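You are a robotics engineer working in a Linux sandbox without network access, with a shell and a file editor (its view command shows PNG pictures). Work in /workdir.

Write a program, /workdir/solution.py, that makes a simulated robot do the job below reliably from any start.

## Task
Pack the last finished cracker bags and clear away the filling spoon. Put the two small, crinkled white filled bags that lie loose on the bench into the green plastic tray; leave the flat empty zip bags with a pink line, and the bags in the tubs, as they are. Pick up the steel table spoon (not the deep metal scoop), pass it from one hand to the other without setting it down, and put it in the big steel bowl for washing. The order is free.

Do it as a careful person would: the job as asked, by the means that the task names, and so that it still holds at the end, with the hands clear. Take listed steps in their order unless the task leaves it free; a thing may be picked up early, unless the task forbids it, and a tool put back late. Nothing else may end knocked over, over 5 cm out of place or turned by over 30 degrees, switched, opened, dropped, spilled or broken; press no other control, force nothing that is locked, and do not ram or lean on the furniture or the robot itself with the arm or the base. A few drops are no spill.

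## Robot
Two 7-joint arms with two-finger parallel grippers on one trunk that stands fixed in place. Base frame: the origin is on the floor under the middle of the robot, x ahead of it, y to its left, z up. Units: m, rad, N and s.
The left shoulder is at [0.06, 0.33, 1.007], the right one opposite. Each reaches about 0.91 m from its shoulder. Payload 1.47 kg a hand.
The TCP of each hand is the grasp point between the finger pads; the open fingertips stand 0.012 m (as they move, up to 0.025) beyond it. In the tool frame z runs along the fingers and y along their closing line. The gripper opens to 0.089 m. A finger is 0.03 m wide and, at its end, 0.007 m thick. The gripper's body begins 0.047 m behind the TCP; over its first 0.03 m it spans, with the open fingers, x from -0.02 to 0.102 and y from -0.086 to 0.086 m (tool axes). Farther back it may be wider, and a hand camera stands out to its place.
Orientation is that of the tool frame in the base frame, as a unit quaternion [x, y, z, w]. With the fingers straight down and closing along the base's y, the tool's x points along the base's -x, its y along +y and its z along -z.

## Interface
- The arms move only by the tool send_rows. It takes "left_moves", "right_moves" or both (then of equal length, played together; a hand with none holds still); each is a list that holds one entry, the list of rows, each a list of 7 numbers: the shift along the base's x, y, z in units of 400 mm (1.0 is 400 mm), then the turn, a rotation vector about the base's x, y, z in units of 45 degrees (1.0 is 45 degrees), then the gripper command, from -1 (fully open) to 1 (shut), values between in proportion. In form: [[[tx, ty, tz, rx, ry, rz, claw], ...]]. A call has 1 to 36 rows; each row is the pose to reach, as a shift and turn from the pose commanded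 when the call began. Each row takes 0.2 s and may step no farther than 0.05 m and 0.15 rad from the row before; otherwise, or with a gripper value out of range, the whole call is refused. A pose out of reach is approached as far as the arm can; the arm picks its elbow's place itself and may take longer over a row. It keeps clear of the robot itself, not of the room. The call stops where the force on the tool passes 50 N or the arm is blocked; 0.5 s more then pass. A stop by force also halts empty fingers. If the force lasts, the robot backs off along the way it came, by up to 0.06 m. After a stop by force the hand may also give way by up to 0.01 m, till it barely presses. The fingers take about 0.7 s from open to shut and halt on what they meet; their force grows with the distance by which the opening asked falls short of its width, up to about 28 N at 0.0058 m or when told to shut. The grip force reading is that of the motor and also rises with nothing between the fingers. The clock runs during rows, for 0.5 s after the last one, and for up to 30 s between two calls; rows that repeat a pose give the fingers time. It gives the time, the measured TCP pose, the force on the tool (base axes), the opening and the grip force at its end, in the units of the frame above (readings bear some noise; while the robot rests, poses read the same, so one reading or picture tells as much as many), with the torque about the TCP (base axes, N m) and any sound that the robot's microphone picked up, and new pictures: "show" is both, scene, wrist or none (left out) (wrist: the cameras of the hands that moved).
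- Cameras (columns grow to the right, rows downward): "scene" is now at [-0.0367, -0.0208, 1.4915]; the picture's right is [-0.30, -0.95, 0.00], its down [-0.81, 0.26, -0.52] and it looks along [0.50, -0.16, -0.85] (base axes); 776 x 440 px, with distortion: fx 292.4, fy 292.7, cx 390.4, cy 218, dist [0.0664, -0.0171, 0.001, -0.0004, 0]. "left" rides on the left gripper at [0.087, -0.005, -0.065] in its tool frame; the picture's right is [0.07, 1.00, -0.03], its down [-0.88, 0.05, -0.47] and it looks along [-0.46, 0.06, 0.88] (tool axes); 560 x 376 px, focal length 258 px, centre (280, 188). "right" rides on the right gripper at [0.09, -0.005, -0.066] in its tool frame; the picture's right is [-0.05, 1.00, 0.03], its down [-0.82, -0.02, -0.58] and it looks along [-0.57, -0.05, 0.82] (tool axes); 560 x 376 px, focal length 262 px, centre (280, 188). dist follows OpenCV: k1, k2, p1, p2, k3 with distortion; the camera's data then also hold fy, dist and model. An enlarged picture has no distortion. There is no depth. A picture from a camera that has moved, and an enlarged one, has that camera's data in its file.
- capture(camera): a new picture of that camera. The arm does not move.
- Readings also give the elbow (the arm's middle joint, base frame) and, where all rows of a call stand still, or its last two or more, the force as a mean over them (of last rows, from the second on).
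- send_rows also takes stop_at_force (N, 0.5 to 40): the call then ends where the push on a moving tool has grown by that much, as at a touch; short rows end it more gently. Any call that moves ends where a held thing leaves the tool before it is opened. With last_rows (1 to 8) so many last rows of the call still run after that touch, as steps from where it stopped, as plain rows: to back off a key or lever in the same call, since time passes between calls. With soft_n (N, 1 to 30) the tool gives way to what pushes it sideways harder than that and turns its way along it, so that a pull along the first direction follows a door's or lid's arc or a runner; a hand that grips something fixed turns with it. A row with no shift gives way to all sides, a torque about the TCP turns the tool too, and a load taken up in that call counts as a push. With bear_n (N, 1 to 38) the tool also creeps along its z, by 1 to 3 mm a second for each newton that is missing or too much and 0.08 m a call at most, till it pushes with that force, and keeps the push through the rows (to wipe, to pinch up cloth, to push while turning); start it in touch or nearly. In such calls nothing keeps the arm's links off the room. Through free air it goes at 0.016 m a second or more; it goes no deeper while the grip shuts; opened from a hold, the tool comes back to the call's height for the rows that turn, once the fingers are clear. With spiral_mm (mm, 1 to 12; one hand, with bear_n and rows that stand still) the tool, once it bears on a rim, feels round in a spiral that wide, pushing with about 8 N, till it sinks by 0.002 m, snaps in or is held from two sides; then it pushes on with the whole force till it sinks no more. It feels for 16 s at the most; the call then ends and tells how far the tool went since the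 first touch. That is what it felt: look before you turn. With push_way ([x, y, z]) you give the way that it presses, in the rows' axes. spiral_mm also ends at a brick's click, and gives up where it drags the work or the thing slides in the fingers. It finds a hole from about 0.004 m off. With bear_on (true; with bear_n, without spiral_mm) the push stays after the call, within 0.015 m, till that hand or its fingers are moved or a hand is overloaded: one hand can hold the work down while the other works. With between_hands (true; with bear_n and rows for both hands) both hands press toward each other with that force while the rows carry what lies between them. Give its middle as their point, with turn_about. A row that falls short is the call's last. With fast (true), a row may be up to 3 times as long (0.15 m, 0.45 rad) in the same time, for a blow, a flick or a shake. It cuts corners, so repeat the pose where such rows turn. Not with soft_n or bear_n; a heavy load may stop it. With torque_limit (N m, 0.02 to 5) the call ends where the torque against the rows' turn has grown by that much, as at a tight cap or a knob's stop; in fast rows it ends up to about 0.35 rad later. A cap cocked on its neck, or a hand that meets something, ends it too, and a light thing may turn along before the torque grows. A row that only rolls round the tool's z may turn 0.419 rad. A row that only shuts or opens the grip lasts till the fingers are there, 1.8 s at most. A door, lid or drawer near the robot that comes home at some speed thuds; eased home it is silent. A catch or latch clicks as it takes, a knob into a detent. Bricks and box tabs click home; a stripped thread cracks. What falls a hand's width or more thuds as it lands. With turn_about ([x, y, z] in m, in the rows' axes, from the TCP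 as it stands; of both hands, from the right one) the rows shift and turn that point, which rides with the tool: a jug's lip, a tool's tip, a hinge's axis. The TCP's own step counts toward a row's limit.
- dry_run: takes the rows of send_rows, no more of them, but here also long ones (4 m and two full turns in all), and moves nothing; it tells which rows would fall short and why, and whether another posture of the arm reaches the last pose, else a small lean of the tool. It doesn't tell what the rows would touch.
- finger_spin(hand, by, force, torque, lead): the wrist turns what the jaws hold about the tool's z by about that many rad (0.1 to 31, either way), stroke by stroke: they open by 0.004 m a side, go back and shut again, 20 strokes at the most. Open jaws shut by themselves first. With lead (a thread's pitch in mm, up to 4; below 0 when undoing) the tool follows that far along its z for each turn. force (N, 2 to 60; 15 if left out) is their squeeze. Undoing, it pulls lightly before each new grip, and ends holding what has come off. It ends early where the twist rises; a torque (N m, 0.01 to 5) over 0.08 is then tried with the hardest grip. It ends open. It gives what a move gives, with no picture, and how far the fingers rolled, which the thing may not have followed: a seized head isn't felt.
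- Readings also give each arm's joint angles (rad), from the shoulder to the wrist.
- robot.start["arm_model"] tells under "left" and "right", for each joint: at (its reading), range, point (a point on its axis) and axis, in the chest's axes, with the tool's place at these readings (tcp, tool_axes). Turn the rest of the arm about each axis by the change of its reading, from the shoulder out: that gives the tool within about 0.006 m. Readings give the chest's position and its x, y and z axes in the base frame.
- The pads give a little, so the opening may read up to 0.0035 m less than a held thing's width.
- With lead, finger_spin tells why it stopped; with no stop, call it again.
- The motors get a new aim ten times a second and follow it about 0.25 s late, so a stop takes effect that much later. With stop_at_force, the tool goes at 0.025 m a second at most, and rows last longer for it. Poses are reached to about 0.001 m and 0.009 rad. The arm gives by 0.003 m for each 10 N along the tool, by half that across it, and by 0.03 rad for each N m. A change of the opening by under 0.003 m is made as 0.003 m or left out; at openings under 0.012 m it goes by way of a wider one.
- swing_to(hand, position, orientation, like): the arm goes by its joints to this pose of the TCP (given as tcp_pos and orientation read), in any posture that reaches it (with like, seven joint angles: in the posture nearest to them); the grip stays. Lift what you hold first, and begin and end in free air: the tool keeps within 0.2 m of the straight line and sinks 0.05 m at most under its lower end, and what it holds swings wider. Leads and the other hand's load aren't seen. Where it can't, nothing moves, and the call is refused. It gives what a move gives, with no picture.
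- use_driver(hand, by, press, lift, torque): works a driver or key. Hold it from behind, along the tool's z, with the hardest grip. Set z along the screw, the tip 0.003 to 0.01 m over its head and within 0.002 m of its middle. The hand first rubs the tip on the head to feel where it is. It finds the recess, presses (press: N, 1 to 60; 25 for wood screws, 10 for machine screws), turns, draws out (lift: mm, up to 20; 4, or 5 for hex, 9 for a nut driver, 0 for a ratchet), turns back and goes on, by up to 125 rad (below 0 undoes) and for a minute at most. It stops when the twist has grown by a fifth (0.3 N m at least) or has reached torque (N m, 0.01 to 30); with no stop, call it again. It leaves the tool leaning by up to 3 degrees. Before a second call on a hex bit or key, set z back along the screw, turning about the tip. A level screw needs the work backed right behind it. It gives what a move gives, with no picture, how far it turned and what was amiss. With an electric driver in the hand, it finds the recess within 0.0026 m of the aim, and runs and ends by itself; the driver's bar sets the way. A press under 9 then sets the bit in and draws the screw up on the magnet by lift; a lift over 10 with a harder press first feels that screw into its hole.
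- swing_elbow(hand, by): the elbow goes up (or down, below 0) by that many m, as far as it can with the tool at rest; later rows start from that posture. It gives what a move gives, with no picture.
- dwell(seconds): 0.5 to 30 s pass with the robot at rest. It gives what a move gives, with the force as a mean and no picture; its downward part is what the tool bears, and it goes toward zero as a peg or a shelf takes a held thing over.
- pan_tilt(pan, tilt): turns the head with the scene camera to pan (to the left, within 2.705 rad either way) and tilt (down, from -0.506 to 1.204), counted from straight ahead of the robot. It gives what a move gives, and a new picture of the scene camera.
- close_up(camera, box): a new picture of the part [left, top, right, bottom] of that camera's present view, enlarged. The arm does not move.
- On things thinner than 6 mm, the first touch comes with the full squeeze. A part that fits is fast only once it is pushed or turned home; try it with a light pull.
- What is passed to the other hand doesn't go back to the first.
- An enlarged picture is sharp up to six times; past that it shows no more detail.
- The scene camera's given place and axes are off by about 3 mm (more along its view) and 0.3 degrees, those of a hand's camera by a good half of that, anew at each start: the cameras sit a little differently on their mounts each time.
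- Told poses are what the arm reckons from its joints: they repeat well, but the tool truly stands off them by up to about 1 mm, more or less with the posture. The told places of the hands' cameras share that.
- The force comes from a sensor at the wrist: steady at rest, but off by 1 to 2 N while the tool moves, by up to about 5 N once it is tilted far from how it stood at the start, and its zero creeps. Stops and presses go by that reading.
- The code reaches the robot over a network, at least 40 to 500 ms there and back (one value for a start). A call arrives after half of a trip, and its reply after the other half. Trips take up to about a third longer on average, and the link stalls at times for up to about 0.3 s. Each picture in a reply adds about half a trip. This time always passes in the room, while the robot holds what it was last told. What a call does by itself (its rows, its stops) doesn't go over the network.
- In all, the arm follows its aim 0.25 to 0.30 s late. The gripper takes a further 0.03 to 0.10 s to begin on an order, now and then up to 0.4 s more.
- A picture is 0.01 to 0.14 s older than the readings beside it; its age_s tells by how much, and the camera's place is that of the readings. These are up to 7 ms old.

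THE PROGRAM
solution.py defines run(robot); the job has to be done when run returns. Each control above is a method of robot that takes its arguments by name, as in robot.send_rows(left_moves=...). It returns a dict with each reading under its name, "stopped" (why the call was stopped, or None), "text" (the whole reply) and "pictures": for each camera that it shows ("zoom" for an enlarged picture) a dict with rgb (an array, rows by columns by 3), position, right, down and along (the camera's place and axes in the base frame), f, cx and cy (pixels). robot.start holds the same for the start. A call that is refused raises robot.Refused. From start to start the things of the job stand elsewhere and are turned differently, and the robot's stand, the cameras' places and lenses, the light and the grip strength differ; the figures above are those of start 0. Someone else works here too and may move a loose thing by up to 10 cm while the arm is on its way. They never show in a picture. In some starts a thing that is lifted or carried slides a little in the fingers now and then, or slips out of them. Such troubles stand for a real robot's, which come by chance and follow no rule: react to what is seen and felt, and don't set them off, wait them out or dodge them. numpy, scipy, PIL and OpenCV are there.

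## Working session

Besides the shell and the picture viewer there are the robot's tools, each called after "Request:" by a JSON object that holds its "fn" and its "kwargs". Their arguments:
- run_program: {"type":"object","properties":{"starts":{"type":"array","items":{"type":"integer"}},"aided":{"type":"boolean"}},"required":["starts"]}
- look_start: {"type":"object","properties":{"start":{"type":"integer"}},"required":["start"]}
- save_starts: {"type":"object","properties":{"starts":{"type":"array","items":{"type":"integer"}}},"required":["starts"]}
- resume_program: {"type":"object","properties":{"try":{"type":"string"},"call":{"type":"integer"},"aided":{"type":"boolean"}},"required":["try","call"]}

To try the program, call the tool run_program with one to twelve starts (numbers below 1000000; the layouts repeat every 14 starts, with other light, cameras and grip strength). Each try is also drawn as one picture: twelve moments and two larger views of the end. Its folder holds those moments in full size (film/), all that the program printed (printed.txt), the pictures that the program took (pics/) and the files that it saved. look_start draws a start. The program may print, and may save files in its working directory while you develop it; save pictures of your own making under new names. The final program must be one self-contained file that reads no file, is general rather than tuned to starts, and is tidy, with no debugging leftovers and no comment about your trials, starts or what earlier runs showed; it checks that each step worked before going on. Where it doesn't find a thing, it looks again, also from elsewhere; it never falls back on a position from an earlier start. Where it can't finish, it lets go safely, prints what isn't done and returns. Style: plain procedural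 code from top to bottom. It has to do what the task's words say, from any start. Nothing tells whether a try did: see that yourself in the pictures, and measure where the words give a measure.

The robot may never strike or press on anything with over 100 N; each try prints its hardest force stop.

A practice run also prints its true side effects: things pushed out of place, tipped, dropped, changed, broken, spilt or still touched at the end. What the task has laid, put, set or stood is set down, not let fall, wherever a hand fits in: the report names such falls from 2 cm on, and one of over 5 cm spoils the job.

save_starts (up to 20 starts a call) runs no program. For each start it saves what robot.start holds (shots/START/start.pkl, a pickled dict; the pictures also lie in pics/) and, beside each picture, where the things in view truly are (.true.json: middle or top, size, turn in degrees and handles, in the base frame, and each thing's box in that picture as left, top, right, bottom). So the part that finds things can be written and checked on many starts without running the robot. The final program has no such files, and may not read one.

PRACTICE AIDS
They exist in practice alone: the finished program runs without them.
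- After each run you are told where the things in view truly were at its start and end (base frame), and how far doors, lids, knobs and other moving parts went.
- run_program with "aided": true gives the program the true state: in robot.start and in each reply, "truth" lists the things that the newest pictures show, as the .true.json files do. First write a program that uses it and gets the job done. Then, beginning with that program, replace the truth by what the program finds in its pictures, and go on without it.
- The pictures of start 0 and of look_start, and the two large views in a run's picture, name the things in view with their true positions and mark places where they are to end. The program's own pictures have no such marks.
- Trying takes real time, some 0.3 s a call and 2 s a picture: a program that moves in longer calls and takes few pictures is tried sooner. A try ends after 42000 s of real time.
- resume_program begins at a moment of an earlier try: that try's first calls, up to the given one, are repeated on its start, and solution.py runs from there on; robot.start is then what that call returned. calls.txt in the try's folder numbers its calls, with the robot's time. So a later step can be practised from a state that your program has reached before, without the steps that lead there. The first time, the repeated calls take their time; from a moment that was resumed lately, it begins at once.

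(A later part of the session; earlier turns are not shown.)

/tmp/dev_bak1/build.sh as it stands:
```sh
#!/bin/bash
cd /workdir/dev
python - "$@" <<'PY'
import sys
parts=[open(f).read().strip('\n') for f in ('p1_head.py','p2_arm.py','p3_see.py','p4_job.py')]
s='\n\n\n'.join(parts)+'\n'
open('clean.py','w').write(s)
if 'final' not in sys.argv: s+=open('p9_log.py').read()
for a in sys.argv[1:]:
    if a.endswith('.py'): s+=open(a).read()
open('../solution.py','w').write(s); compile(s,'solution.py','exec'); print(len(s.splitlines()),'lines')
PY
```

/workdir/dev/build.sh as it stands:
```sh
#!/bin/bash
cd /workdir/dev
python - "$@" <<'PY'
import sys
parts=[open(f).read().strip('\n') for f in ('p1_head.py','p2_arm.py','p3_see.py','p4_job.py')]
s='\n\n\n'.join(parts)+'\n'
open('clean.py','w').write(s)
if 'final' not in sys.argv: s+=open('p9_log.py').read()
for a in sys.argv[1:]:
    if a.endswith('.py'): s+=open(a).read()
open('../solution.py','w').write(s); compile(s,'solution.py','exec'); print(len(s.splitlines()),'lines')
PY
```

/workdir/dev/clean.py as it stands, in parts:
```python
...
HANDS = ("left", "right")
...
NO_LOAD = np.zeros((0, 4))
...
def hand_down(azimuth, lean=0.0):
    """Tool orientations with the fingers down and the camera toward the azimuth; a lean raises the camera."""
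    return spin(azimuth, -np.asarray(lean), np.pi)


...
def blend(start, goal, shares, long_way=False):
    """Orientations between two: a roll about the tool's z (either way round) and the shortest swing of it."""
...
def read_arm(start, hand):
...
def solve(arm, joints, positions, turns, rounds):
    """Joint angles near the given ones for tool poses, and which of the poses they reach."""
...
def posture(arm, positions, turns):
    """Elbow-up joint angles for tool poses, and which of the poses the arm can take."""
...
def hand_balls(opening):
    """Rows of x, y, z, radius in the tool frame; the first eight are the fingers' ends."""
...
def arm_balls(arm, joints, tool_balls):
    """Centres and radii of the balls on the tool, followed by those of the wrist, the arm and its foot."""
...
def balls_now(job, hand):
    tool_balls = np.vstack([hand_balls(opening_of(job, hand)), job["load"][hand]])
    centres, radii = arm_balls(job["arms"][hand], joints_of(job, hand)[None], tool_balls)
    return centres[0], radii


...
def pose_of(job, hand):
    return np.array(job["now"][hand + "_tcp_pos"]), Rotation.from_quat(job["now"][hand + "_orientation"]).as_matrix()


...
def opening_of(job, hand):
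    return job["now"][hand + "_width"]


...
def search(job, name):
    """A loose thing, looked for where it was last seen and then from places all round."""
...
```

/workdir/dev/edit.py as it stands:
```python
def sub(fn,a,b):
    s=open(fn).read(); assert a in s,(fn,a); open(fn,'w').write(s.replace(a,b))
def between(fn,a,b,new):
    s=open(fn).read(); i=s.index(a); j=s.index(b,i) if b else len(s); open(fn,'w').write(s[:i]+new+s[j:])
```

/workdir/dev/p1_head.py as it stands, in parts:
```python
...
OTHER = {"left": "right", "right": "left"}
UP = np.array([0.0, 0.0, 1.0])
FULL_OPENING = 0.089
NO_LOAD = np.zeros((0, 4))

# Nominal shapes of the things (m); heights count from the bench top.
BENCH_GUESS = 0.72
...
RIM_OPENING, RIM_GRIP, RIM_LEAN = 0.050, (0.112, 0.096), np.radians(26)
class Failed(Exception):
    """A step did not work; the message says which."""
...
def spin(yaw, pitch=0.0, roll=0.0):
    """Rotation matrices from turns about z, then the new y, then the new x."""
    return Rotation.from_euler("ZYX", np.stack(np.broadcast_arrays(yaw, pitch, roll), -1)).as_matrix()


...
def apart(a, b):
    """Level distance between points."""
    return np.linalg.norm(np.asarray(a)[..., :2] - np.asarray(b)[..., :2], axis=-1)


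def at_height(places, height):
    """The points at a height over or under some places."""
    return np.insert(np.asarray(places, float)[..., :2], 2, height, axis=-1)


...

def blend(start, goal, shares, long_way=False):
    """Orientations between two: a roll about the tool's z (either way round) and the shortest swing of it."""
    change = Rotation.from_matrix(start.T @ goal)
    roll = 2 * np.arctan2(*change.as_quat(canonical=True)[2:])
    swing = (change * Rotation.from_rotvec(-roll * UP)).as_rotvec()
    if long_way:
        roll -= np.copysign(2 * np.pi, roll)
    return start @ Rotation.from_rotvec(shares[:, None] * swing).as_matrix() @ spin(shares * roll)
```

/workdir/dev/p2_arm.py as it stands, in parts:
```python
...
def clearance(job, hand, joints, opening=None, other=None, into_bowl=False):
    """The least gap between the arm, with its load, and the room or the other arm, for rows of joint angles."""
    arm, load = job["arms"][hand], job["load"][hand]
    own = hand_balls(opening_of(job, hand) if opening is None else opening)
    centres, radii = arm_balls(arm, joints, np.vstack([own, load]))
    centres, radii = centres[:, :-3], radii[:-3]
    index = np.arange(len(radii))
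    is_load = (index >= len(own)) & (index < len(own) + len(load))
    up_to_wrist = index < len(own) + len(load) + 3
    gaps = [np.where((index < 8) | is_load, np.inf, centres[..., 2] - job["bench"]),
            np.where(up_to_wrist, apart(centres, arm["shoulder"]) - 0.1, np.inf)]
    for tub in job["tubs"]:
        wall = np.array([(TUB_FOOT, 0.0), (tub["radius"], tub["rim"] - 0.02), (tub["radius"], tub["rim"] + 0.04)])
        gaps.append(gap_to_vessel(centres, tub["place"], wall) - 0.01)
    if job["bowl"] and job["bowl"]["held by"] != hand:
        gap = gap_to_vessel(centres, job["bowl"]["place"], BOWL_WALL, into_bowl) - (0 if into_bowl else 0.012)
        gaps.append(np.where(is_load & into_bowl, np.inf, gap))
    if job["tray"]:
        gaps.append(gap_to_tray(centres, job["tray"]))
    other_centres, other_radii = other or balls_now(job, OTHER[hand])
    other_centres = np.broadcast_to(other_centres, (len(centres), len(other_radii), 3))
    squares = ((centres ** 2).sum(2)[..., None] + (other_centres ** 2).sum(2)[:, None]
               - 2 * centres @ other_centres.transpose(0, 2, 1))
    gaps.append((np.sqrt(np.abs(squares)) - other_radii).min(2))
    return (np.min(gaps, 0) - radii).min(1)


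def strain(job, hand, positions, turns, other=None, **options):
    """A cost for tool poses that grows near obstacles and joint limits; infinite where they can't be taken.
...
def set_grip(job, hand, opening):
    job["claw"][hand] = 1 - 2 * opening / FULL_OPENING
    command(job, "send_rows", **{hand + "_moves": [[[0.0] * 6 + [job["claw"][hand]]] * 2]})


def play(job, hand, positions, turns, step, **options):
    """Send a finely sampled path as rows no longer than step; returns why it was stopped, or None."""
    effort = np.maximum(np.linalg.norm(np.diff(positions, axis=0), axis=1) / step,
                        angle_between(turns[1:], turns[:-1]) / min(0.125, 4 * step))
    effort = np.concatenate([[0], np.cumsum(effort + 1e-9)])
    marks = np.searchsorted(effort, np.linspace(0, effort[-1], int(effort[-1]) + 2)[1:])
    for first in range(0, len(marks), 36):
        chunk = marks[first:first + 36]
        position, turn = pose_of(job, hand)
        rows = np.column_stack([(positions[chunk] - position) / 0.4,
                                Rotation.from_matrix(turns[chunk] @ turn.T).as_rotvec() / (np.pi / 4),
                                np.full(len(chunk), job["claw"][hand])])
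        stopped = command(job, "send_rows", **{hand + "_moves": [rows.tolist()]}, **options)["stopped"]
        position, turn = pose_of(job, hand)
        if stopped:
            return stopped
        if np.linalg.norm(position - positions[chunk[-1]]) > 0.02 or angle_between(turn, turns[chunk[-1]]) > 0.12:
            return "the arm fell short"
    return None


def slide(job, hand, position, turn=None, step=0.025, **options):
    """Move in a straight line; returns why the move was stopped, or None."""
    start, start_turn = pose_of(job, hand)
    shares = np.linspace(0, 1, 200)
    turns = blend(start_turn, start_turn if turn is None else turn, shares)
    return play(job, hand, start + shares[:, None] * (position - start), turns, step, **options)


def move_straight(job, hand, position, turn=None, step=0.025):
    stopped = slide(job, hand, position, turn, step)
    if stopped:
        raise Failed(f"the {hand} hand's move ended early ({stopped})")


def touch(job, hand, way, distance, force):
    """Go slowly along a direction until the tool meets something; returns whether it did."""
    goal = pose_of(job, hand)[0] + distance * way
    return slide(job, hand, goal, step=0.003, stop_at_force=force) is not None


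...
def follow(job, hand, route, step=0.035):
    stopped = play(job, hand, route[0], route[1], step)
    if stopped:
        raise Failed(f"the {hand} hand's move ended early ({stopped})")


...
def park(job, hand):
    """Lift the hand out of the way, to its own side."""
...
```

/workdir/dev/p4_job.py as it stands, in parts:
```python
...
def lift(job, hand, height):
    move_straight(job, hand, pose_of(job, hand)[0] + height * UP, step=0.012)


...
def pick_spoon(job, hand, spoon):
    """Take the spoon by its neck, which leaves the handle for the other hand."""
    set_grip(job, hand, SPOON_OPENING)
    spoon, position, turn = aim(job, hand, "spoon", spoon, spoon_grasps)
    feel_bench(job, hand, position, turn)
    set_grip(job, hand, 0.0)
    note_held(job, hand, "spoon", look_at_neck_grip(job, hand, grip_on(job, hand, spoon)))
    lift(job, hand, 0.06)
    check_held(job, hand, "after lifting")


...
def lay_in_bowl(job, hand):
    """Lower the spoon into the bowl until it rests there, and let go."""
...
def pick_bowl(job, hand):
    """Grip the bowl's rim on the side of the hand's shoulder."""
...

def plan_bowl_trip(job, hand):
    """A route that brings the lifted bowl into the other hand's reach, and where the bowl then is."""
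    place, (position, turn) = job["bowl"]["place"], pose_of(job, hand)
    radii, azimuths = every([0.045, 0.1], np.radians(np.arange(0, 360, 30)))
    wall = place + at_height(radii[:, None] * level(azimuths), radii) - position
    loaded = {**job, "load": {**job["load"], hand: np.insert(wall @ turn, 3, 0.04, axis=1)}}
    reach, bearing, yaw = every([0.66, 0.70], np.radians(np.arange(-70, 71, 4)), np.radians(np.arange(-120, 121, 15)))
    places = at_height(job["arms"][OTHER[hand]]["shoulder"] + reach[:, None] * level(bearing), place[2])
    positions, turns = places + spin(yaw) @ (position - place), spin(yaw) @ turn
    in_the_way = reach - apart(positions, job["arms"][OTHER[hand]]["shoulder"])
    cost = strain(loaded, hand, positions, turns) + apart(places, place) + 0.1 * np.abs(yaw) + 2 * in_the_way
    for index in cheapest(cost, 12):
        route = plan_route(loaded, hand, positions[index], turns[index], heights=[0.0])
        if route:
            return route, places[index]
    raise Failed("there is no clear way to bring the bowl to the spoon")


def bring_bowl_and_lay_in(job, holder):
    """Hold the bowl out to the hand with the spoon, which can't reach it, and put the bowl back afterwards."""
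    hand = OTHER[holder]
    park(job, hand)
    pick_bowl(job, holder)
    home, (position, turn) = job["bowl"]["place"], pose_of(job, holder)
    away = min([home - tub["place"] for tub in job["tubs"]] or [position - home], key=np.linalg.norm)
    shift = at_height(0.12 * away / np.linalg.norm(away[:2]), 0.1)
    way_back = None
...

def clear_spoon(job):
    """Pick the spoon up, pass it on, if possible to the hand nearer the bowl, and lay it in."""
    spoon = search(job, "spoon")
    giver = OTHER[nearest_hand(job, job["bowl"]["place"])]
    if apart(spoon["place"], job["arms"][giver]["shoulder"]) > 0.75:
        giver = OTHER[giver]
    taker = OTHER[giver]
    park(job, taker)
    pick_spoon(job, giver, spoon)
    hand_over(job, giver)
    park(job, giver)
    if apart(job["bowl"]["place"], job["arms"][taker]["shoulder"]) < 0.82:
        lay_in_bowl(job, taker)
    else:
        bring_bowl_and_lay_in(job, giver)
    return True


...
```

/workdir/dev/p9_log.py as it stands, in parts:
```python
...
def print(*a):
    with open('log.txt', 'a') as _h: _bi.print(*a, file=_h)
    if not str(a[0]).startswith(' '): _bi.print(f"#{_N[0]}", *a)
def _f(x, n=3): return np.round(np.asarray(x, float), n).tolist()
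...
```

```bash
cd /workdir && cut -c1-1100 runs/016_start66/printed.txt | head -6
```

```text
#0 keys ['stopped', 'text', 'time', 'left_tcp_pos', 'left_orientation', 'left_contact_force', 'left_ft_torque', 'left_width', 'left_grasp_force', 'left_joint angles', 'left_elbow', 'right_tcp_pos', 'right_orientation', 'right_contact_force', 'right_ft_torque', 'right_width', 'right_grasp_force', 'right_joint angles', 'right_elbow', "right joints allow a turn about the tool's z of", 'chest position', 'chest axes', 'head pan, tilt', 'truth', 'pictures', 'arm_model']
#0 down {'stopped': None, 'text': 'right hand would fall short: row 10, 11, 12, 13, 14, 15, 16, 17, 18, 19, 20, 21, 22, 23, 24 (row 10: the arm would meet the other arm; short by 0.006 m and 0.0 rad; another posture of the arm reaches the last pose)', 'right hand would fall short': 'row 10, 11, 12, 13, 14, 15, 16, 17, 18, 19, 20, 21, 22, 23, 24 (row 10: the arm would meet the other arm; short by 0.006 m and 0.0 rad; another posture of the arm reaches the last pose)', 'truth': [{'name': 'fresh cracker bag', 'centre': [0.612, 0.407, 0.742], 'corners': [[0.666, 0.4, 0.741], [0.598, 0.459, 0.739], [0.558, 0.414, 0.741], [0.626, 0.354, 0.744]], 'top_z': 0.752}, {'name': 'green tray', 'top': [0.581, 0.376, 0.733], 'size': [0.317, 0.217], 'yaw': -41.0}, {'name': 'fresh cracker bag', 'centre': [0.555, 0.337, 0.742], 'corners': [[0.609, 0.33, 0.742], [0.54, 0.389, 0.742], [0.502, 0.343, 0.738], [0.569, 0.284, 0.742]], 'top_z': 0.752}, {'name': 'spoon', 'centre': [0.329, 0.307, 0.98], 'size': [0.189, 0.039, 0.018], 'yaw': 23.0, 'tilt': 30, 'foot_top_z': [0.931, 1.028], 'handles': [[0.306, 0.29
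#0 toward {'stopped': None, 'text': 'right hand would fall short: row 13, 14 (row 13: the arm is stretched; short by 0.005 m and 0.0 rad; no clear posture reaches the last pose from here; it does with the tool turned by [0.227, -0.105, 0.035] rad about the base axes)', 'right hand would fall short': 'row 13, 14 (row 13: the arm is stretched; short by 0.005 m and 0.0 rad; no clear posture reaches the last pose from here; it does with the tool turned by [0.227, -0.105, 0.035] rad about the base axes)', 'truth': [{'name': 'fresh cracker bag', 'centre': [0.612, 0.407, 0.742], 'corners': [[0.666, 0.4, 0.741], [0.598, 0.459, 0.739], [0.558, 0.414, 0.741], [0.626, 0.354, 0.744]], 'top_z': 0.752}, {'name': 'green tray', 'top': [0.581, 0.376, 0.733], 'size': [0.317, 0.217], 'yaw': -41.0}, {'name': 'fresh cracker bag', 'centre': [0.555, 0.337, 0.742], 'corners': [[0.609, 0.33, 0.742], [0.54, 0.389, 0.742], [0.502, 0.343, 0.738], [0.569, 0.284, 0.742]], 'top_z': 0.752}, {'name': 'spoon', 'centre': [0.329, 0.307, 0.98], 'size': [0.189, 0.039, 0.018], 'yaw': 23.0, 'tilt': 30, 'foot_top_z': [0.931
#0 back {'stopped': None, 'text': 'right hand would fall short: row 4, 5, 6, 7, 8, 9, 10, 11, 12, 13, 14 (row 4: the arm would meet the other arm; short by 0.003 m and 0.0 rad; no clear posture reaches the last pose from here; it does with the tool turned by [0.209, 0.471, 0.087] rad about the base axes)', 'right hand would fall short': 'row 4, 5, 6, 7, 8, 9, 10, 11, 12, 13, 14 (row 4: the arm would meet the other arm; short by 0.003 m and 0.0 rad; no clear posture reaches the last pose from here; it does with the tool turned by [0.209, 0.471, 0.087] rad about the base axes)', 'truth': [{'name': 'fresh cracker bag', 'centre': [0.612, 0.407, 0.742], 'corners': [[0.666, 0.4, 0.741], [0.598, 0.459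, 0.739], [0.558, 0.414, 0.741], [0.626, 0.354, 0.744]], 'top_z': 0.752}, {'name': 'green tray', 'top': [0.581, 0.376, 0.733], 'size': [0.317, 0.217], 'yaw': -41.0}, {'name': 'fresh cracker bag', 'centre': [0.555, 0.337, 0.742], 'corners': [[0.609, 0.33, 0.742], [0.54, 0.389, 0.742], [0.502, 0.343, 0.738], [0.569, 0.284, 0.742]], 'top_z': 0.752}, {'name': 'spoon', 'centre': [0.329, 0.307, 0.98]
#0 fwd {'stopped': None, 'text': 'every row is in reach', 'every row is in reach': '', 'truth': [{'name': 'fresh cracker bag', 'centre': [0.612, 0.407, 0.742], 'corners': [[0.666, 0.4, 0.741], [0.598, 0.459, 0.739], [0.558, 0.414, 0.741], [0.626, 0.354, 0.744]], 'top_z': 0.752}, {'name': 'green tray', 'top': [0.581, 0.376, 0.733], 'size': [0.317, 0.217], 'yaw': -41.0}, {'name': 'fresh cracker bag', 'centre': [0.555, 0.337, 0.742], 'corners': [[0.609, 0.33, 0.742], [0.54, 0.389, 0.742], [0.502, 0.343, 0.738], [0.569, 0.284, 0.742]], 'top_z': 0.752}, {'name': 'spoon', 'centre': [0.329, 0.307, 0.98], 'size': [0.189, 0.039, 0.018], 'yaw': 23.0, 'tilt': 30, 'foot_top_z': [0.931, 1.028], 'handles': [[0.306, 0.297, 0.988]]}, {'name': 'mixing bowl', 'top': [0.339, 0.316, 0.83], 'size': [0.089, 0.089], 'yaw': -130.0}, {'name': 'steel mixing bowl', 'centre': [0.344, 0.31, 0.888], 'size': [0.26, 0.256, 0.125], 'yaw': -130.0, 'tilt': 8, 'foot_top_z': [0.807, 0.969]}, {'name': 'empty zip bag', 'centre': [0.444, 0.546, 0.73], 'corners': [[0.479, 0.588, 0.731], [0.417, 0.593, 0.729], [0.41, 0.501, 
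#0 text time: 299.2
```

```bash
cd /workdir/dev && cat > x_dry.py <<'EOF'


def run(robot):
    import re
    start = robot.start
    job = {"robot": robot, "now": dict(start), "arms": {hand: read_arm(start, hand) for hand in HANDS}, "load": dict.fromkeys(HANDS, NO_LOAD)}
    rng = np.random.default_rng(0); arm = job['arms']['right']
    p0, t0 = pose_of(job, 'right'); lc, lr = balls_now(job, 'left'); hb = hand_balls(opening_of(job, 'right'))
    def gaps(j):
        rc, rr = arm_balls(arm, j, hb)
        return rc, np.linalg.norm(rc[:, :, None] - lc, axis=3) - rr[:, None] - lr
    n = 6000
    P = np.column_stack([rng.uniform(0.05, 0.55, n), rng.uniform(0.0, 0.4, n), rng.uniform(0.8, 1.25, n)])
    T = hand_down(rng.uniform(0, 6.28, n), rng.uniform(-0.6, 0.6, n))
    J, ok = posture(arm, P, T); rc, G = gaps(J); g = G.reshape(n, -1).min(1)
    out = []
    for i in np.flatnonzero(ok & (g > 0.06) & (g < 0.08))[:150]:
        a, b = np.unravel_index(G[i].argmin(), G[i].shape); way = lc[b] - rc[i, a]; way /= np.linalg.norm(way)
        via = np.array([0.42, 0.1, 1.05])
        ps = [p0 + [0.04, -0.05, 0], via] + [via] * 5 + [P[i]] + [P[i] + way * 0.004 * k for k in range(1, 29)]
        best = None
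        for lw in (False, True):
            ts = [t0, t0] + list(blend(t0, T[i], np.linspace(0.2, 1, 5), lw)) + [T[i]] * 29
            rows = [list((p - p0) / 0.4) + list(Rotation.from_matrix(t @ t0.T).as_rotvec() / (np.pi / 4)) + [1] for p, t in zip(ps, ts)]
            try: text = robot.dry_run(right_moves=[rows])['text']
            except Exception as e: text = 'refused ' + str(e)
            m = re.search(r'\(row (\d+): ([^;]*)', text)
            if m and int(m.group(1)) > 8: best = (int(m.group(1)), m.group(2)); break
            if not m: best = (99, text[:60]); break
        if not best: continue
        k = min(best[0], 36) - 1
        j, _ = solve(arm, J[i][None], ps[k][None], T[i][None], 8); _, G2 = gaps(j)
        a, b = np.unravel_index(G2[0].argmin(), G2[0].shape)
        out.append((int(b), int(a), round(float(G2[0].min()), 3), best, _f(way, 1)))
    with open('cal.txt', 'w') as h:
        for o in sorted(out): h.write(str(o) + '\n')
    print('n', len(out))
EOF
./build.sh x_dry.py
```

```text
1439 lines
```

Request:
{"fn": "resume_program", "kwargs": {"try": "015_start66", "call": 100, "aided": true}}

```text
start 66: the program ran to its end; ended at 345 s after 199 calls; force stops 0; side effects: mixing bowl was pushed out of place; spoon is still touched; mixing bowl is still touched; picture: runs/017_start66/film.png
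truly, at the start (base frame, m): fresh cracker bag middle [0.228, 0.648, 0.739], turned 93.0 degrees; green tray top [0.581, 0.376, 0.733], turned -41.0 degrees; fresh cracker bag middle [0.368, 0.693, 0.739], turned 72.0 degrees; spoon middle [0.178, 0.83, 0.738], turned 47.0 degrees
truly, at the end (base frame, m): spoon middle [0.329, 0.307, 0.979], turned 23.0 degrees; mixing bowl top [0.339, 0.316, 0.83], turned -129.0 degrees; steel mixing bowl middle [0.344, 0.31, 0.888], turned -129.0 degrees; hanging edge of the table cloth middle [0.428, 0.395, 0.672], its own corners [[0.262, 0.537, 0.51], [0.604, 0.243, 0.684], [0.605, 0.243, 0.709], [0.252, 0.548, 0.709]], 37% lying open; green tray middle [0.581, 0.376, 0.752], turned -41.0 degrees; mixed cracker bag middle [0.563, 0.663, 0.87], turned 157.0 degrees; mixed cracker bag middle [0.552, 0.681, 0.909], turned 20.0 degrees; mixed cracker bag middle [0.632, 0.656, 0.913], turned 19.0 degrees; mixed cracker bag middle [0.582, 0.707, 0.844], turned 41.0 degrees; mixed cracker bag middle [0.589, 0.728, 0.916], turned -37.0 degrees; mixed cracker bag middle [0.544, 0.751, 0.927], turned 114.0 degrees; mixed cracker bag middle [0.61, 0.717, 0.894], turned -75.0 degrees; mixed cracker bag middle [0.632, 0.675, 0.824], turned -159.0 degrees; mixed cracker bag middle [0.619, 0.705, 0.926], turned 103.0 degrees; small clear tub middle [0.601, 0.756, 0.851], turned -41.0 degrees
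#0 n 101
```

```bash
cd /workdir && grep meet runs/017_start66/cal.txt | sed "s/'the arm would meet the other arm'/M/; s/ //g" | tr '\n' ' '; echo; grep -v meet runs/017_start66/cal.txt | sed 's/ //g' | cut -c1-50 | head -30 | tr '\n' ' '
```

```text
(5,15,-0.036,(35,M),[-0.5,0.9,-0.0]) (29,13,-0.018,(30,M),[-0.8,0.5,-0.4]) (32,13,-0.025,(30,M),[-0.3,0.9,-0.2]) (32,13,-0.024,(34,M),[-0.2,1.0,-0.2]) (32,16,-0.015,(27,M),[-0.4,0.9,0.2]) (32,17,-0.024,(30,M),[-0.2,1.0,-0.0]) (32,17,-0.015,(30,M),[-0.2,1.0,0.2]) (32,21,-0.043,(34,M),[-0.8,0.5,-0.2]) (32,21,-0.033,(36,M),[-0.8,0.6,-0.1]) (32,21,-0.03,(35,M),[-0.5,0.8,-0.3]) (32,21,-0.027,(30,M),[-0.5,0.8,0.2]) (32,24,-0.038,(35,M),[-0.4,0.9,-0.3]) (32,24,-0.01,(27,M),[-0.8,0.6,-0.1]) (32,24,0.009,(22,M),[-0.6,0.8,0.1]) (33,12,-0.037,(36,M),[-0.7,0.6,-0.3]) (33,12,-0.028,(33,M),[-0.9,0.5,-0.0]) (33,12,-0.026,(31,M),[-0.7,0.6,-0.3]) (33,13,-0.038,(33,M),[-0.8,0.6,-0.1]) (33,21,-0.04,(33,M),[-0.6,0.8,0.2]) (33,21,-0.038,(36,M),[-0.6,0.8,-0.0]) (33,21,-0.003,(27,M),[-0.0,1.0,0.2]) (33,24,-0.021,(31,M),[-0.6,0.8,0.1]) (33,24,-0.007,(27,M),[-0.6,0.8,0.1]) (33,24,0.008,(25,M),[-0.0,1.0,0.3]) (34,13,-0.005,(28,M),[-0.9,0.4,-0.0]) (34,21,-0.019,(28,M),[-0.7,0.7,-0.1]) (34,21,-0.017,(30,M),[-0.6,0.8,-0.2]) (34,21,0.002,(27,M),[-0.5,0.9,0.2]) (34,21,0.007,(26,M),[-0.2,1.0,0.3]) (34,24,-0.01,(26,M),[-0.6,0.8,0.0]) (34,24,-0.009,(29,M),[-0.7,0.7,0.0]) (34,24,-0.008,(26,M),[-0.3,0.9,-0.1]) (34,24,-0.008,(27,M),[-0.4,0.9,0.0]) (34,24,-0.007,(28,M),[-0.4,0.9,0.0]) (34,24,0.001,(25,M),[-0.3,0.9,0.0]) (34,24,0.004,(23,M),[-0.9,0.4,-0.1]) (34,24,0.004,(26,M),[-0.1,0.9,0.3]) (35,12,0.014,(20,M),[-0.9,0.4,0.0]) (35,12,0.017,(19,M),[-0.8,0.6,-0.1]) (35,12,0.024,(19,M),[-0.8,0.6,-0.0]) (35,13,-0.006,(25,M),[-0.9,0.4,-0.1]) (35,13,0.009,(23,M),[-0.9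,0.2,-0.3]) (35,13,0.017,(23,M),[-0.9,0.4,-0.1]) (35,13,0.021,(19,M),[-0.1,1.0,0.0]) (35,13,0.022,(19,M),[-0.3,0.9,0.2]) (35,13,0.024,(18,M),[-0.5,0.9,-0.0]) (35,13,0.033,(17,M),[-0.6,0.8,0.1]) (35,15,0.042,(13,M),[-0.2,0.9,0.3]) (35,17,0.021,(19,M),[-0.6,0.8,0.0]) (35,21,-0.019,(29,M),[-1.0,0.3,0.1]) (35,21,0.008,(25,M),[0.1,0.9,0.3]) (35,21,0.011,(23,M),[-0.8,0.5,0.1]) (35,21,0.014,(20,M),[-0.5,0.9,-0.1]) (35,21,0.014,(24,M),[-0.5,0.8,-0.1]) (35,21,0.019,(19,M),[-0.1,1.0,-0.0]) (35,21,0.022,(22,M),[-0.2,1.0,0.3]) (35,21,0.024,(21,M),[-0.8,0.5,0.2]) (35,21,0.038,(17,M),[-0.5,0.8,0.3]) (35,21,0.039,(15,M),[-0.5,0.8,0.2]) (35,24,0.006,(23,M),[-0.1,1.0,0.1]) (35,24,0.01,(22,M),[-0.2,1.0,0.2]) (35,24,0.01,(25,M),[-0.6,0.8,-0.0]) (35,24,0.013,(22,M),[-0.6,0.8,0.0]) (35,24,0.023,(19,M),[-0.5,0.9,0.2]) (35,26,-0.015,(31,M),[-0.9,0.5,0.0]) (36,13,0.019,(20,M),[-0.9,0.3,0.3]) (37,1,0.02,(20,M),[0.1,1.0,-0.1]) (37,13,-0.01,(30,M),[-0.1,1.0,0.2]) (37,21,-0.031,(33,M),[-0.8,0.6,0.0]) (37,21,-0.029,(31,M),[-0.2,1.0,-0.1]) 
(1,13,-0.027,(99,'everyrowisinreach'),[0.1,1.0,0.1 (1,21,-0.025,(99,'everyrowisinreach'),[0.1,1.0,-0. (3,13,-0.018,(30,'thearmisstretched'),[-0.5,0.8,-0 (3,21,-0.025,(99,'everyrowisinreach'),[-0.9,0.5,0. (3,21,-0.024,(36,'thearmisstretched'),[0.7,0.7,0.1 (7,15,-0.033,(99,'everyrowisinreach'),[-0.7,0.7,-0 (11,3,-0.021,(99,'everyrowisinreach'),[0.2,1.0,0.3 (11,12,-0.038,(99,'everyrowisinreach'),[-0.7,0.6,- (11,12,0.015,(24,'thearmisstretched'),[0.0,1.0,0.1 (11,13,-0.04,(99,'everyrowisinreach'),[-0.5,0.9,0. (11,21,-0.038,(35,'thearmisstretched'),[-0.5,0.9,0 (11,21,0.009,(27,'thearmisstretched'),[0.3,1.0,0.1 (13,12,-0.037,(99,'everyrowisinreach'),[-0.4,0.9,0 (13,12,-0.034,(99,'everyrowisinreach'),[-0.6,0.6,- (13,13,0.023,(18,'thearmisstretched'),[-0.2,0.8,-0 (13,13,0.032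,(17,'thearmisstretched'),[-0.7,0.7,0. (13,21,-0.035,(99,'everyrowisinreach'),[-0.5,0.9,- (13,21,-0.033,(33,'thearmisstretched'),[0.3,1.0,0. (27,21,0.044,(17,'thearmisstretched'),[-0.4,0.8,0. (27,24,-0.013,(28,'thearmisstretched'),[-0.5,0.9,- (27,24,0.012,(24,'thearmisstretched'),[-0.5,0.8,0. (27,24,0.045,(15,'thearmisstretched'),[-0.6,0.8,-0 (28,13,-0.035,(99,'everyrowisinreach'),[-0.5,0.9,- (28,24,-0.04,(99,'everyrowisinreach'),[-0.6,0.8,0. (28,24,-0.036,(35,'thearmisstretched'),[-0.6,0.8,- (29,13,0.025,(22,'thearmisstretched'),[-0.7,0.7,-0 (29,21,0.008,(25,'thearmisstretched'),[-0.6,0.8,0. (32,13,-0.033,(99,'everyrowisinreach'),[-0.8,0.6,- (32,21,-0.039,(99,'everyrowisinreach'),[-0.8,0.5,- (33,12,-0.036,(99,'everyrowisinreach'),[-0.7,0.7,- 
```

```bash
cd /workdir/dev && cp p1_head.py p2_arm.py p3_see.py p4_job.py bak/ && cat edit.py && cat > e3.py <<'EOF'
from edit import sub, between
between('p1_head.py', 'def blend(', None, '') if False else None
s = open('p1_head.py').read()
s = s[:s.index('def blend(')] + '''def blend(start, goal, shares, long_way=False):
    """Orientations between two: the least tilt, and a turn about the vertical (either way round)."""
    change = Rotation.from_matrix(goal @ start.T)
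    yaw = 2 * np.arctan2(*change.as_quat(canonical=True)[2:])
    tilt = (Rotation.from_rotvec(-yaw * UP) * change).as_rotvec()
    if long_way:
        yaw -= np.copysign(2 * np.pi, yaw)
    return spin(shares * yaw) @ Rotation.from_rotvec(shares[:, None] * tilt).as_matrix() @ start
'''
open('p1_head.py', 'w').write(s)
sub('p1_head.py', 'NO_LOAD = np.zeros((0, 4))\n', 'NO_LOAD = np.zeros((0, 4))\nFELL_SHORT = "the arm fell short"\n')
sub('p2_arm.py', '''            np.where(up_to_wrist, apart(centres, arm["shoulder"]) - 0.1, np.inf)]
''', '''            np.where(up_to_wrist, apart(centres, arm["shoulder"]) - 0.1, np.inf),
            apart(centres, job["arms"][OTHER[hand]]["shoulder"]) - 0.15]
''')
sub('p2_arm.py', 'return "the arm fell short"', 'return FELL_SHORT')
sub('p2_arm.py', '''    goal = pose_of(job, hand)[0] + distance * way
    return slide(job, hand, goal, step=0.003, stop_at_force=force) is not None
''', '''    stopped = slide(job, hand, pose_of(job, hand)[0] + distance * way, step=0.003, stop_at_force=force)
    if stopped == FELL_SHORT:
        raise Failed(f"the {hand} hand's move ended early ({stopped})")
    return stopped is not None
''')
s = open('p4_job.py').read()
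a, b = s.index('    set_grip(job, hand, 0.0)\n    job["bowl"]["held by"] = hand'), s.index('def plan_bowl_trip')
s = s[:a] + '''    set_grip(job, hand, 0.0)
    job["bowl"].update({"held by": hand, "home": (job["bowl"]["place"], *pose_of(job, hand)), "trip": None})


''' + s[b:]
a, b = s.index('def bring_bowl_and_lay_in'), s.index('def clear_spoon')
s = s[:a] + '''def bring_bowl(job, hand):
    """Hold the bowl out to the hand with the spoon, which can't reach it."""
    park(job, OTHER[hand])
    pick_bowl(job, hand)
    bowl = job["bowl"]
    home, position, turn = bowl["home"]
    away = min([home - tub["place"] for tub in job["tubs"]] or [position - home], key=np.linalg.norm)
    shift = at_height(0.12 * away / np.linalg.norm(away[:2]), 0.1)
    lift(job, hand, 0.03)
    move_straight(job, hand, position + shift, turn, step=0.012)
    if opening_of(job, hand) < 0.0005:
        raise Failed("the bowl did not come up with the fingers")
    bowl["place"] = home + shift
    bowl["trip"], bowl["place"] = plan_bowl_trip(job, hand)
    follow(job, hand, bowl["trip"], step=0.014)


def return_bowl(job):
    """Take a held bowl back the way it came, once the other arm is clear of it, and set it down where it stood."""
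    bowl, hand = job["bowl"], job["bowl"]["held by"]
    home, position, turn = bowl["home"]
    park(job, OTHER[hand])
    if bowl["trip"]:
        reached = np.linalg.norm(bowl["trip"][0] - pose_of(job, hand)[0], axis=1).argmin()
        follow(job, hand, [poses[reached::-1] for poses in bowl["trip"][:2]], step=0.014)
        bowl["trip"] = None
    move_straight(job, hand, position + 0.03 * UP, turn, step=0.012)
    touch(job, hand, -UP, 0.05, 6.0)
    set_grip(job, hand, RIM_OPENING)
    job["bowl"] = {"place": home, "held by": None}
    move_straight(job, hand, position - 0.08 * turn[:, 2], step=0.012)


''' + s[b:]
open('p4_job.py', 'w').write(s)
sub('p4_job.py', '''    if apart(job["bowl"]["place"], job["arms"][taker]["shoulder"]) < 0.82:
        lay_in_bowl(job, taker)
    else:
        bring_bowl_and_lay_in(job, giver)
''', '''    if apart(job["bowl"]["place"], job["arms"][taker]["shoulder"]) > 0.82:
        bring_bowl(job, giver)
    lay_in_bowl(job, taker)
''')
sub('p4_job.py', '''    in_the_way = reach - apart(positions, job["arms"][OTHER[hand]]["shoulder"])
    cost = strain(loaded, hand, positions, turns) + apart(places, place) + 0.1 * np.abs(yaw) + 2 * in_the_way
''', '''    in_the_way = reach - apart(positions, job["arms"][OTHER[hand]]["shoulder"])
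    cramped = np.maximum(0.38 - apart(places, job["arms"][hand]["shoulder"]), 0)
    cost = strain(loaded, hand, positions, turns) + apart(places, place) + 0.1 * np.abs(yaw)
    cost += 2 * in_the_way + 10 * cramped
''')
EOF
python e3.py && ./build.sh && sed -n 1,200p mock.py
```

```text
def sub(fn,a,b):
    s=open(fn).read(); assert a in s,(fn,a); open(fn,'w').write(s.replace(a,b))
def between(fn,a,b,new):
    s=open(fn).read(); i=s.index(a); j=s.index(b,i) if b else len(s); open(fn,'w').write(s[:i]+new+s[j:])
1408 lines
import sys,time,traceback
from off import start,truth
exec(open('clean.py').read())
def f(x,n=3): return np.round(np.asarray(x,float),n).tolist()
class Mock:
    def __init__(s,st):
        s.start=st; s.now={k:v for k,v in st.items() if k!='pictures'}; s.arms={h:read_arm(st,h) for h in HANDS}; s.rows=0; s.mingap=9; s.job=None
    def reply(s,**k): return {**s.now,'stopped':None,'pictures':{c:{} for c in ('left','right','scene')},**k}
    def capture(s,camera): return s.reply()
    def pan_tilt(s,pan,tilt): return s.reply()
    class Refused(Exception): pass
    def swing_to(s,hand,position,orientation,like):
        way=np.linspace(s.now[hand+'_joint angles'],like,12); P,R,_,_=forward(s.arms[hand],way)
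        if V: print('        swing',f(way[-1]-way[0],1),'stray',f(P[6]-position),f(angle_between(R[6],R[0])))
        s.now[hand+'_joint angles']=np.array(like); return s.reply()
    def dwell(s,seconds): return s.reply()
    def send_rows(s,stop_at_force=None,**k):
        stopped=None
        for h in HANDS:
            if h+'_moves' not in k: continue
            rows=np.array(k[h+'_moves'][0]); assert 1<=len(rows)<=36; s.rows+=len(rows)
            p0=np.array(s.now[h+'_tcp_pos']); R0=Rotation.from_quat(s.now[h+'_orientation']).as_matrix(); q=np.array([s.now[h+'_joint angles']])
            pp,RR=p0,R0; w=(1-rows[-1,6])/2*0.089
            for r in rows:
                p=p0+0.4*r[:3]; R=Rotation.from_rotvec(r[3:6]*np.pi/4).as_matrix()@R0
                assert np.linalg.norm(p-pp)<=0.05 and angle_between(R,RR)<=0.15,(np.linalg.norm(p-pp),angle_between(R,RR))
                if stop_at_force and p[2]+fingertip(w)*R[2,2]-0.013*abs(R[2,0])<W['bench']: stopped='force'; break
                q,ok=solve(s.arms[h],q,p[None],R[None],6)
                if np.linalg.norm(forward(s.arms[h],q)[0][0]-p)>0.004 or joint_room(s.arms[h],q)[0]<0: print('   !! unreachable',h,f(p),f(q[0],2))
                pp,RR=p,R
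                g=clearance(s.job,h,q,into_bowl=True)[0]
                if g<s.mingap: s.mingap=g; s.where=[fr.name for fr in traceback.extract_stack()[-8:-2]]
            s.now[h+'_tcp_pos']=pp; s.now[h+'_orientation']=Rotation.from_matrix(RR).as_quat(); s.now[h+'_joint angles']=q[0]
            s.now[h+'_width']=max(w,0.01); s.now[h+'_grasp_force']=1.0
        return s.reply(stopped=stopped)
W={}
def make_view(job,p): return {'a':1}
def find_bowl(job,*a): return {'place':W['bowl'].copy(),'held by':None}
def find_tray(job,*a): return {'place':W['tray'].copy(),'size':np.array([0.345,0.244]),'yaw':W['trayyaw']}
def find_tubs(job,*a): return [dict(t,place=t['place'].copy()) for t in W['tubs']]
def find_loose(job,name,*a,**k): return W['bags'][:1] if name=='bag' else [W['spoon']]
def new_edges_in_bowl(*a): return 1
_pbt=plan_bowl_trip
def plan_bowl_trip(job,hand):
    r=_pbt(job,hand); print('  trip to',f(r[1]),'tcp',f(r[0][0][[0,120,400,680,-1]]),'turn',round(np.degrees(angle_between(r[0][1][0],r[0][1][-1]))),'q',f(r[0][2],2)); return r
_touch=touch
def touch(job,hand,way,distance,force):
    if force==2.5: _touch(job,hand,way,distance-0.05-float(os.environ.get("EARLY",0)),force); return True
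    return _touch(job,hand,way,distance,force)
def white_in_fingers(*a): return 1.0
import os
def look_at_neck_grip(job,hand,grip):
    if not os.environ.get('SAG'): return grip
    tool=hand_down(0,np.radians(float(os.environ['SAG']))); return np.array([NECK - 0.015, 0, 0.013]) - tool @ [-0.015, 0, 0.012],tool
def white_in_tray(job,view): return W['white']
_place_bag=place_bag
def place_bag(job,hand):
    _place_bag(job,hand); W['bags'].pop(0); p,R=pose_of(job,hand); c=p+0.02*R[:,2]; c[2]=W['bench']
    a,b=every(np.arange(-0.044,0.045,0.004),np.arange(-0.028,0.029,0.004)); yaw=np.arctan2(R[1,0],R[0,0])
    W['white']=np.vstack([W['white'],c+a[:,None]*level(yaw)+b[:,None]*level(yaw+np.pi/2)])
    print('  bag',hand,'tray local',f(in_tray_frame(job['tray'],c)[:2]),'yaw',round(np.degrees(yaw-job['tray']['yaw'])),'lean',round(np.degrees(np.arccos(min(1,-R[2,2])))))
_hand_over=hand_over
_ph=plan_handover
def plan_handover(job,giver):
    t=time.time(); r=_ph(job,giver); i=r[-1].argmin(); print('  handover',giver,'n',np.isfinite(r[-1]).sum(),'cost',round(r[-1][i],2),'at',f(r[0][0][i]),'h',round(r[0][0][i][2]-job['bench'],3),'lean',round(np.degrees(r[2][i])),'giver z',f(r[0][1][i][:,2],2),'taker z',f(r[1][1][i][:,2],2),f'{time.time()-t:.1f}s'); return r
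_set_grip=set_grip
def set_grip(job,hand,opening):
    if opening==SPOON_RELEASE:
        p,R=pose_of(job,hand); B=p+job['load'][hand][:,:3]@R.T-job['bowl']['place']
        print('  bowl',hand,'tool z',f(R[:,2],2),'spoon centre h',f(B[:,2].mean()),'ends',f(B[0]),f(B[-1]),'gap',f(clearance(job,hand,joints_of(job,hand)[None],opening=opening,into_bowl=True)))
    _set_grip(job,hand,opening)
_travel=travel
def travel(job,hand,positions,turns,cost,purpose,**k):
    try: i=_travel(job,hand,positions,turns,cost,purpose,**k)
    except Failed:
        i=np.argmin(cost); q,ok=posture(job['arms'][hand],positions[i][None],turns[i][None]); print('   FAIL',purpose,np.isfinite(cost).sum(),f(positions[i]),ok,f(q,2),f(clearance(job,hand,q)),'now',f(joints_of(job,hand),2),f(clearance(job,hand,joints_of(job,hand)[None]))); raise
    if V: print('     ',hand,purpose,f(positions[i]),'z',f(turns[i][:,2],1),'q',f(joints_of(job,hand),1),'rank',int((np.asarray(cost)<cost[i]).sum()),'gap',f(clearance(job,hand,joints_of(job,hand)[None])))
    return i
V='-v' in sys.argv
if V: sys.argv.remove('-v')
_nj=new_job
def new_job(robot): robot.job=_nj(robot); return robot.job
if '-l' in sys.argv:
    sys.argv.remove('-l'); _mv=make_view; exec(open('p9_log.py').read()); make_view=_mv
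for s in map(int,sys.argv[1:]):
    st=start(s); T=truth(s); T=T+[t for t in truth(s%14) if t['name']=='spoon']
    tray=[t for t in T if t['name']=='green tray'][0]; b=tray['top'][2]-0.004
    bowl=([t['top'] for t in T if t['name']=='mixing bowl']+[{10:[0.441,0.982,0],13:[0.795,0.297,0]}.get(s%14)])[0]
    yaw=np.radians((tray['yaw']+90)%180-90); tr=np.array(tray['top'][:2]+[b]); F=spin(yaw)
    W.update(bench=b,bowl=np.array(bowl[:2]+[b]),tray=tr,trayyaw=yaw,white=np.zeros((0,3)),
      tubs=[{'place':tr+F@[-0.235,0.305,0],'radius':0.135,'rim':0.245},{'place':tr+F@[0.11,0.315,0],'radius':0.147,'rim':0.265}],
      bags=[{'place':np.array(t['centre'][:2]+[b]),'yaw':np.radians(t['yaw']+90),'score':1} for t in T if t['name']=='fresh cracker bag'],
      spoon=[{'place':np.array(t['centre'][:2]+[b]),'yaw':np.radians(t['yaw']),'score':1} for t in T if t['name']=='spoon'][0])
    m=Mock(st); t0=time.time(); print('start',s)
    try: run(m)
    except Exception: traceback.print_exc()
    print('  rows',m.rows,'min gap',round(m.mingap,3),m.where,f'{time.time()-t0:.1f}s')
```

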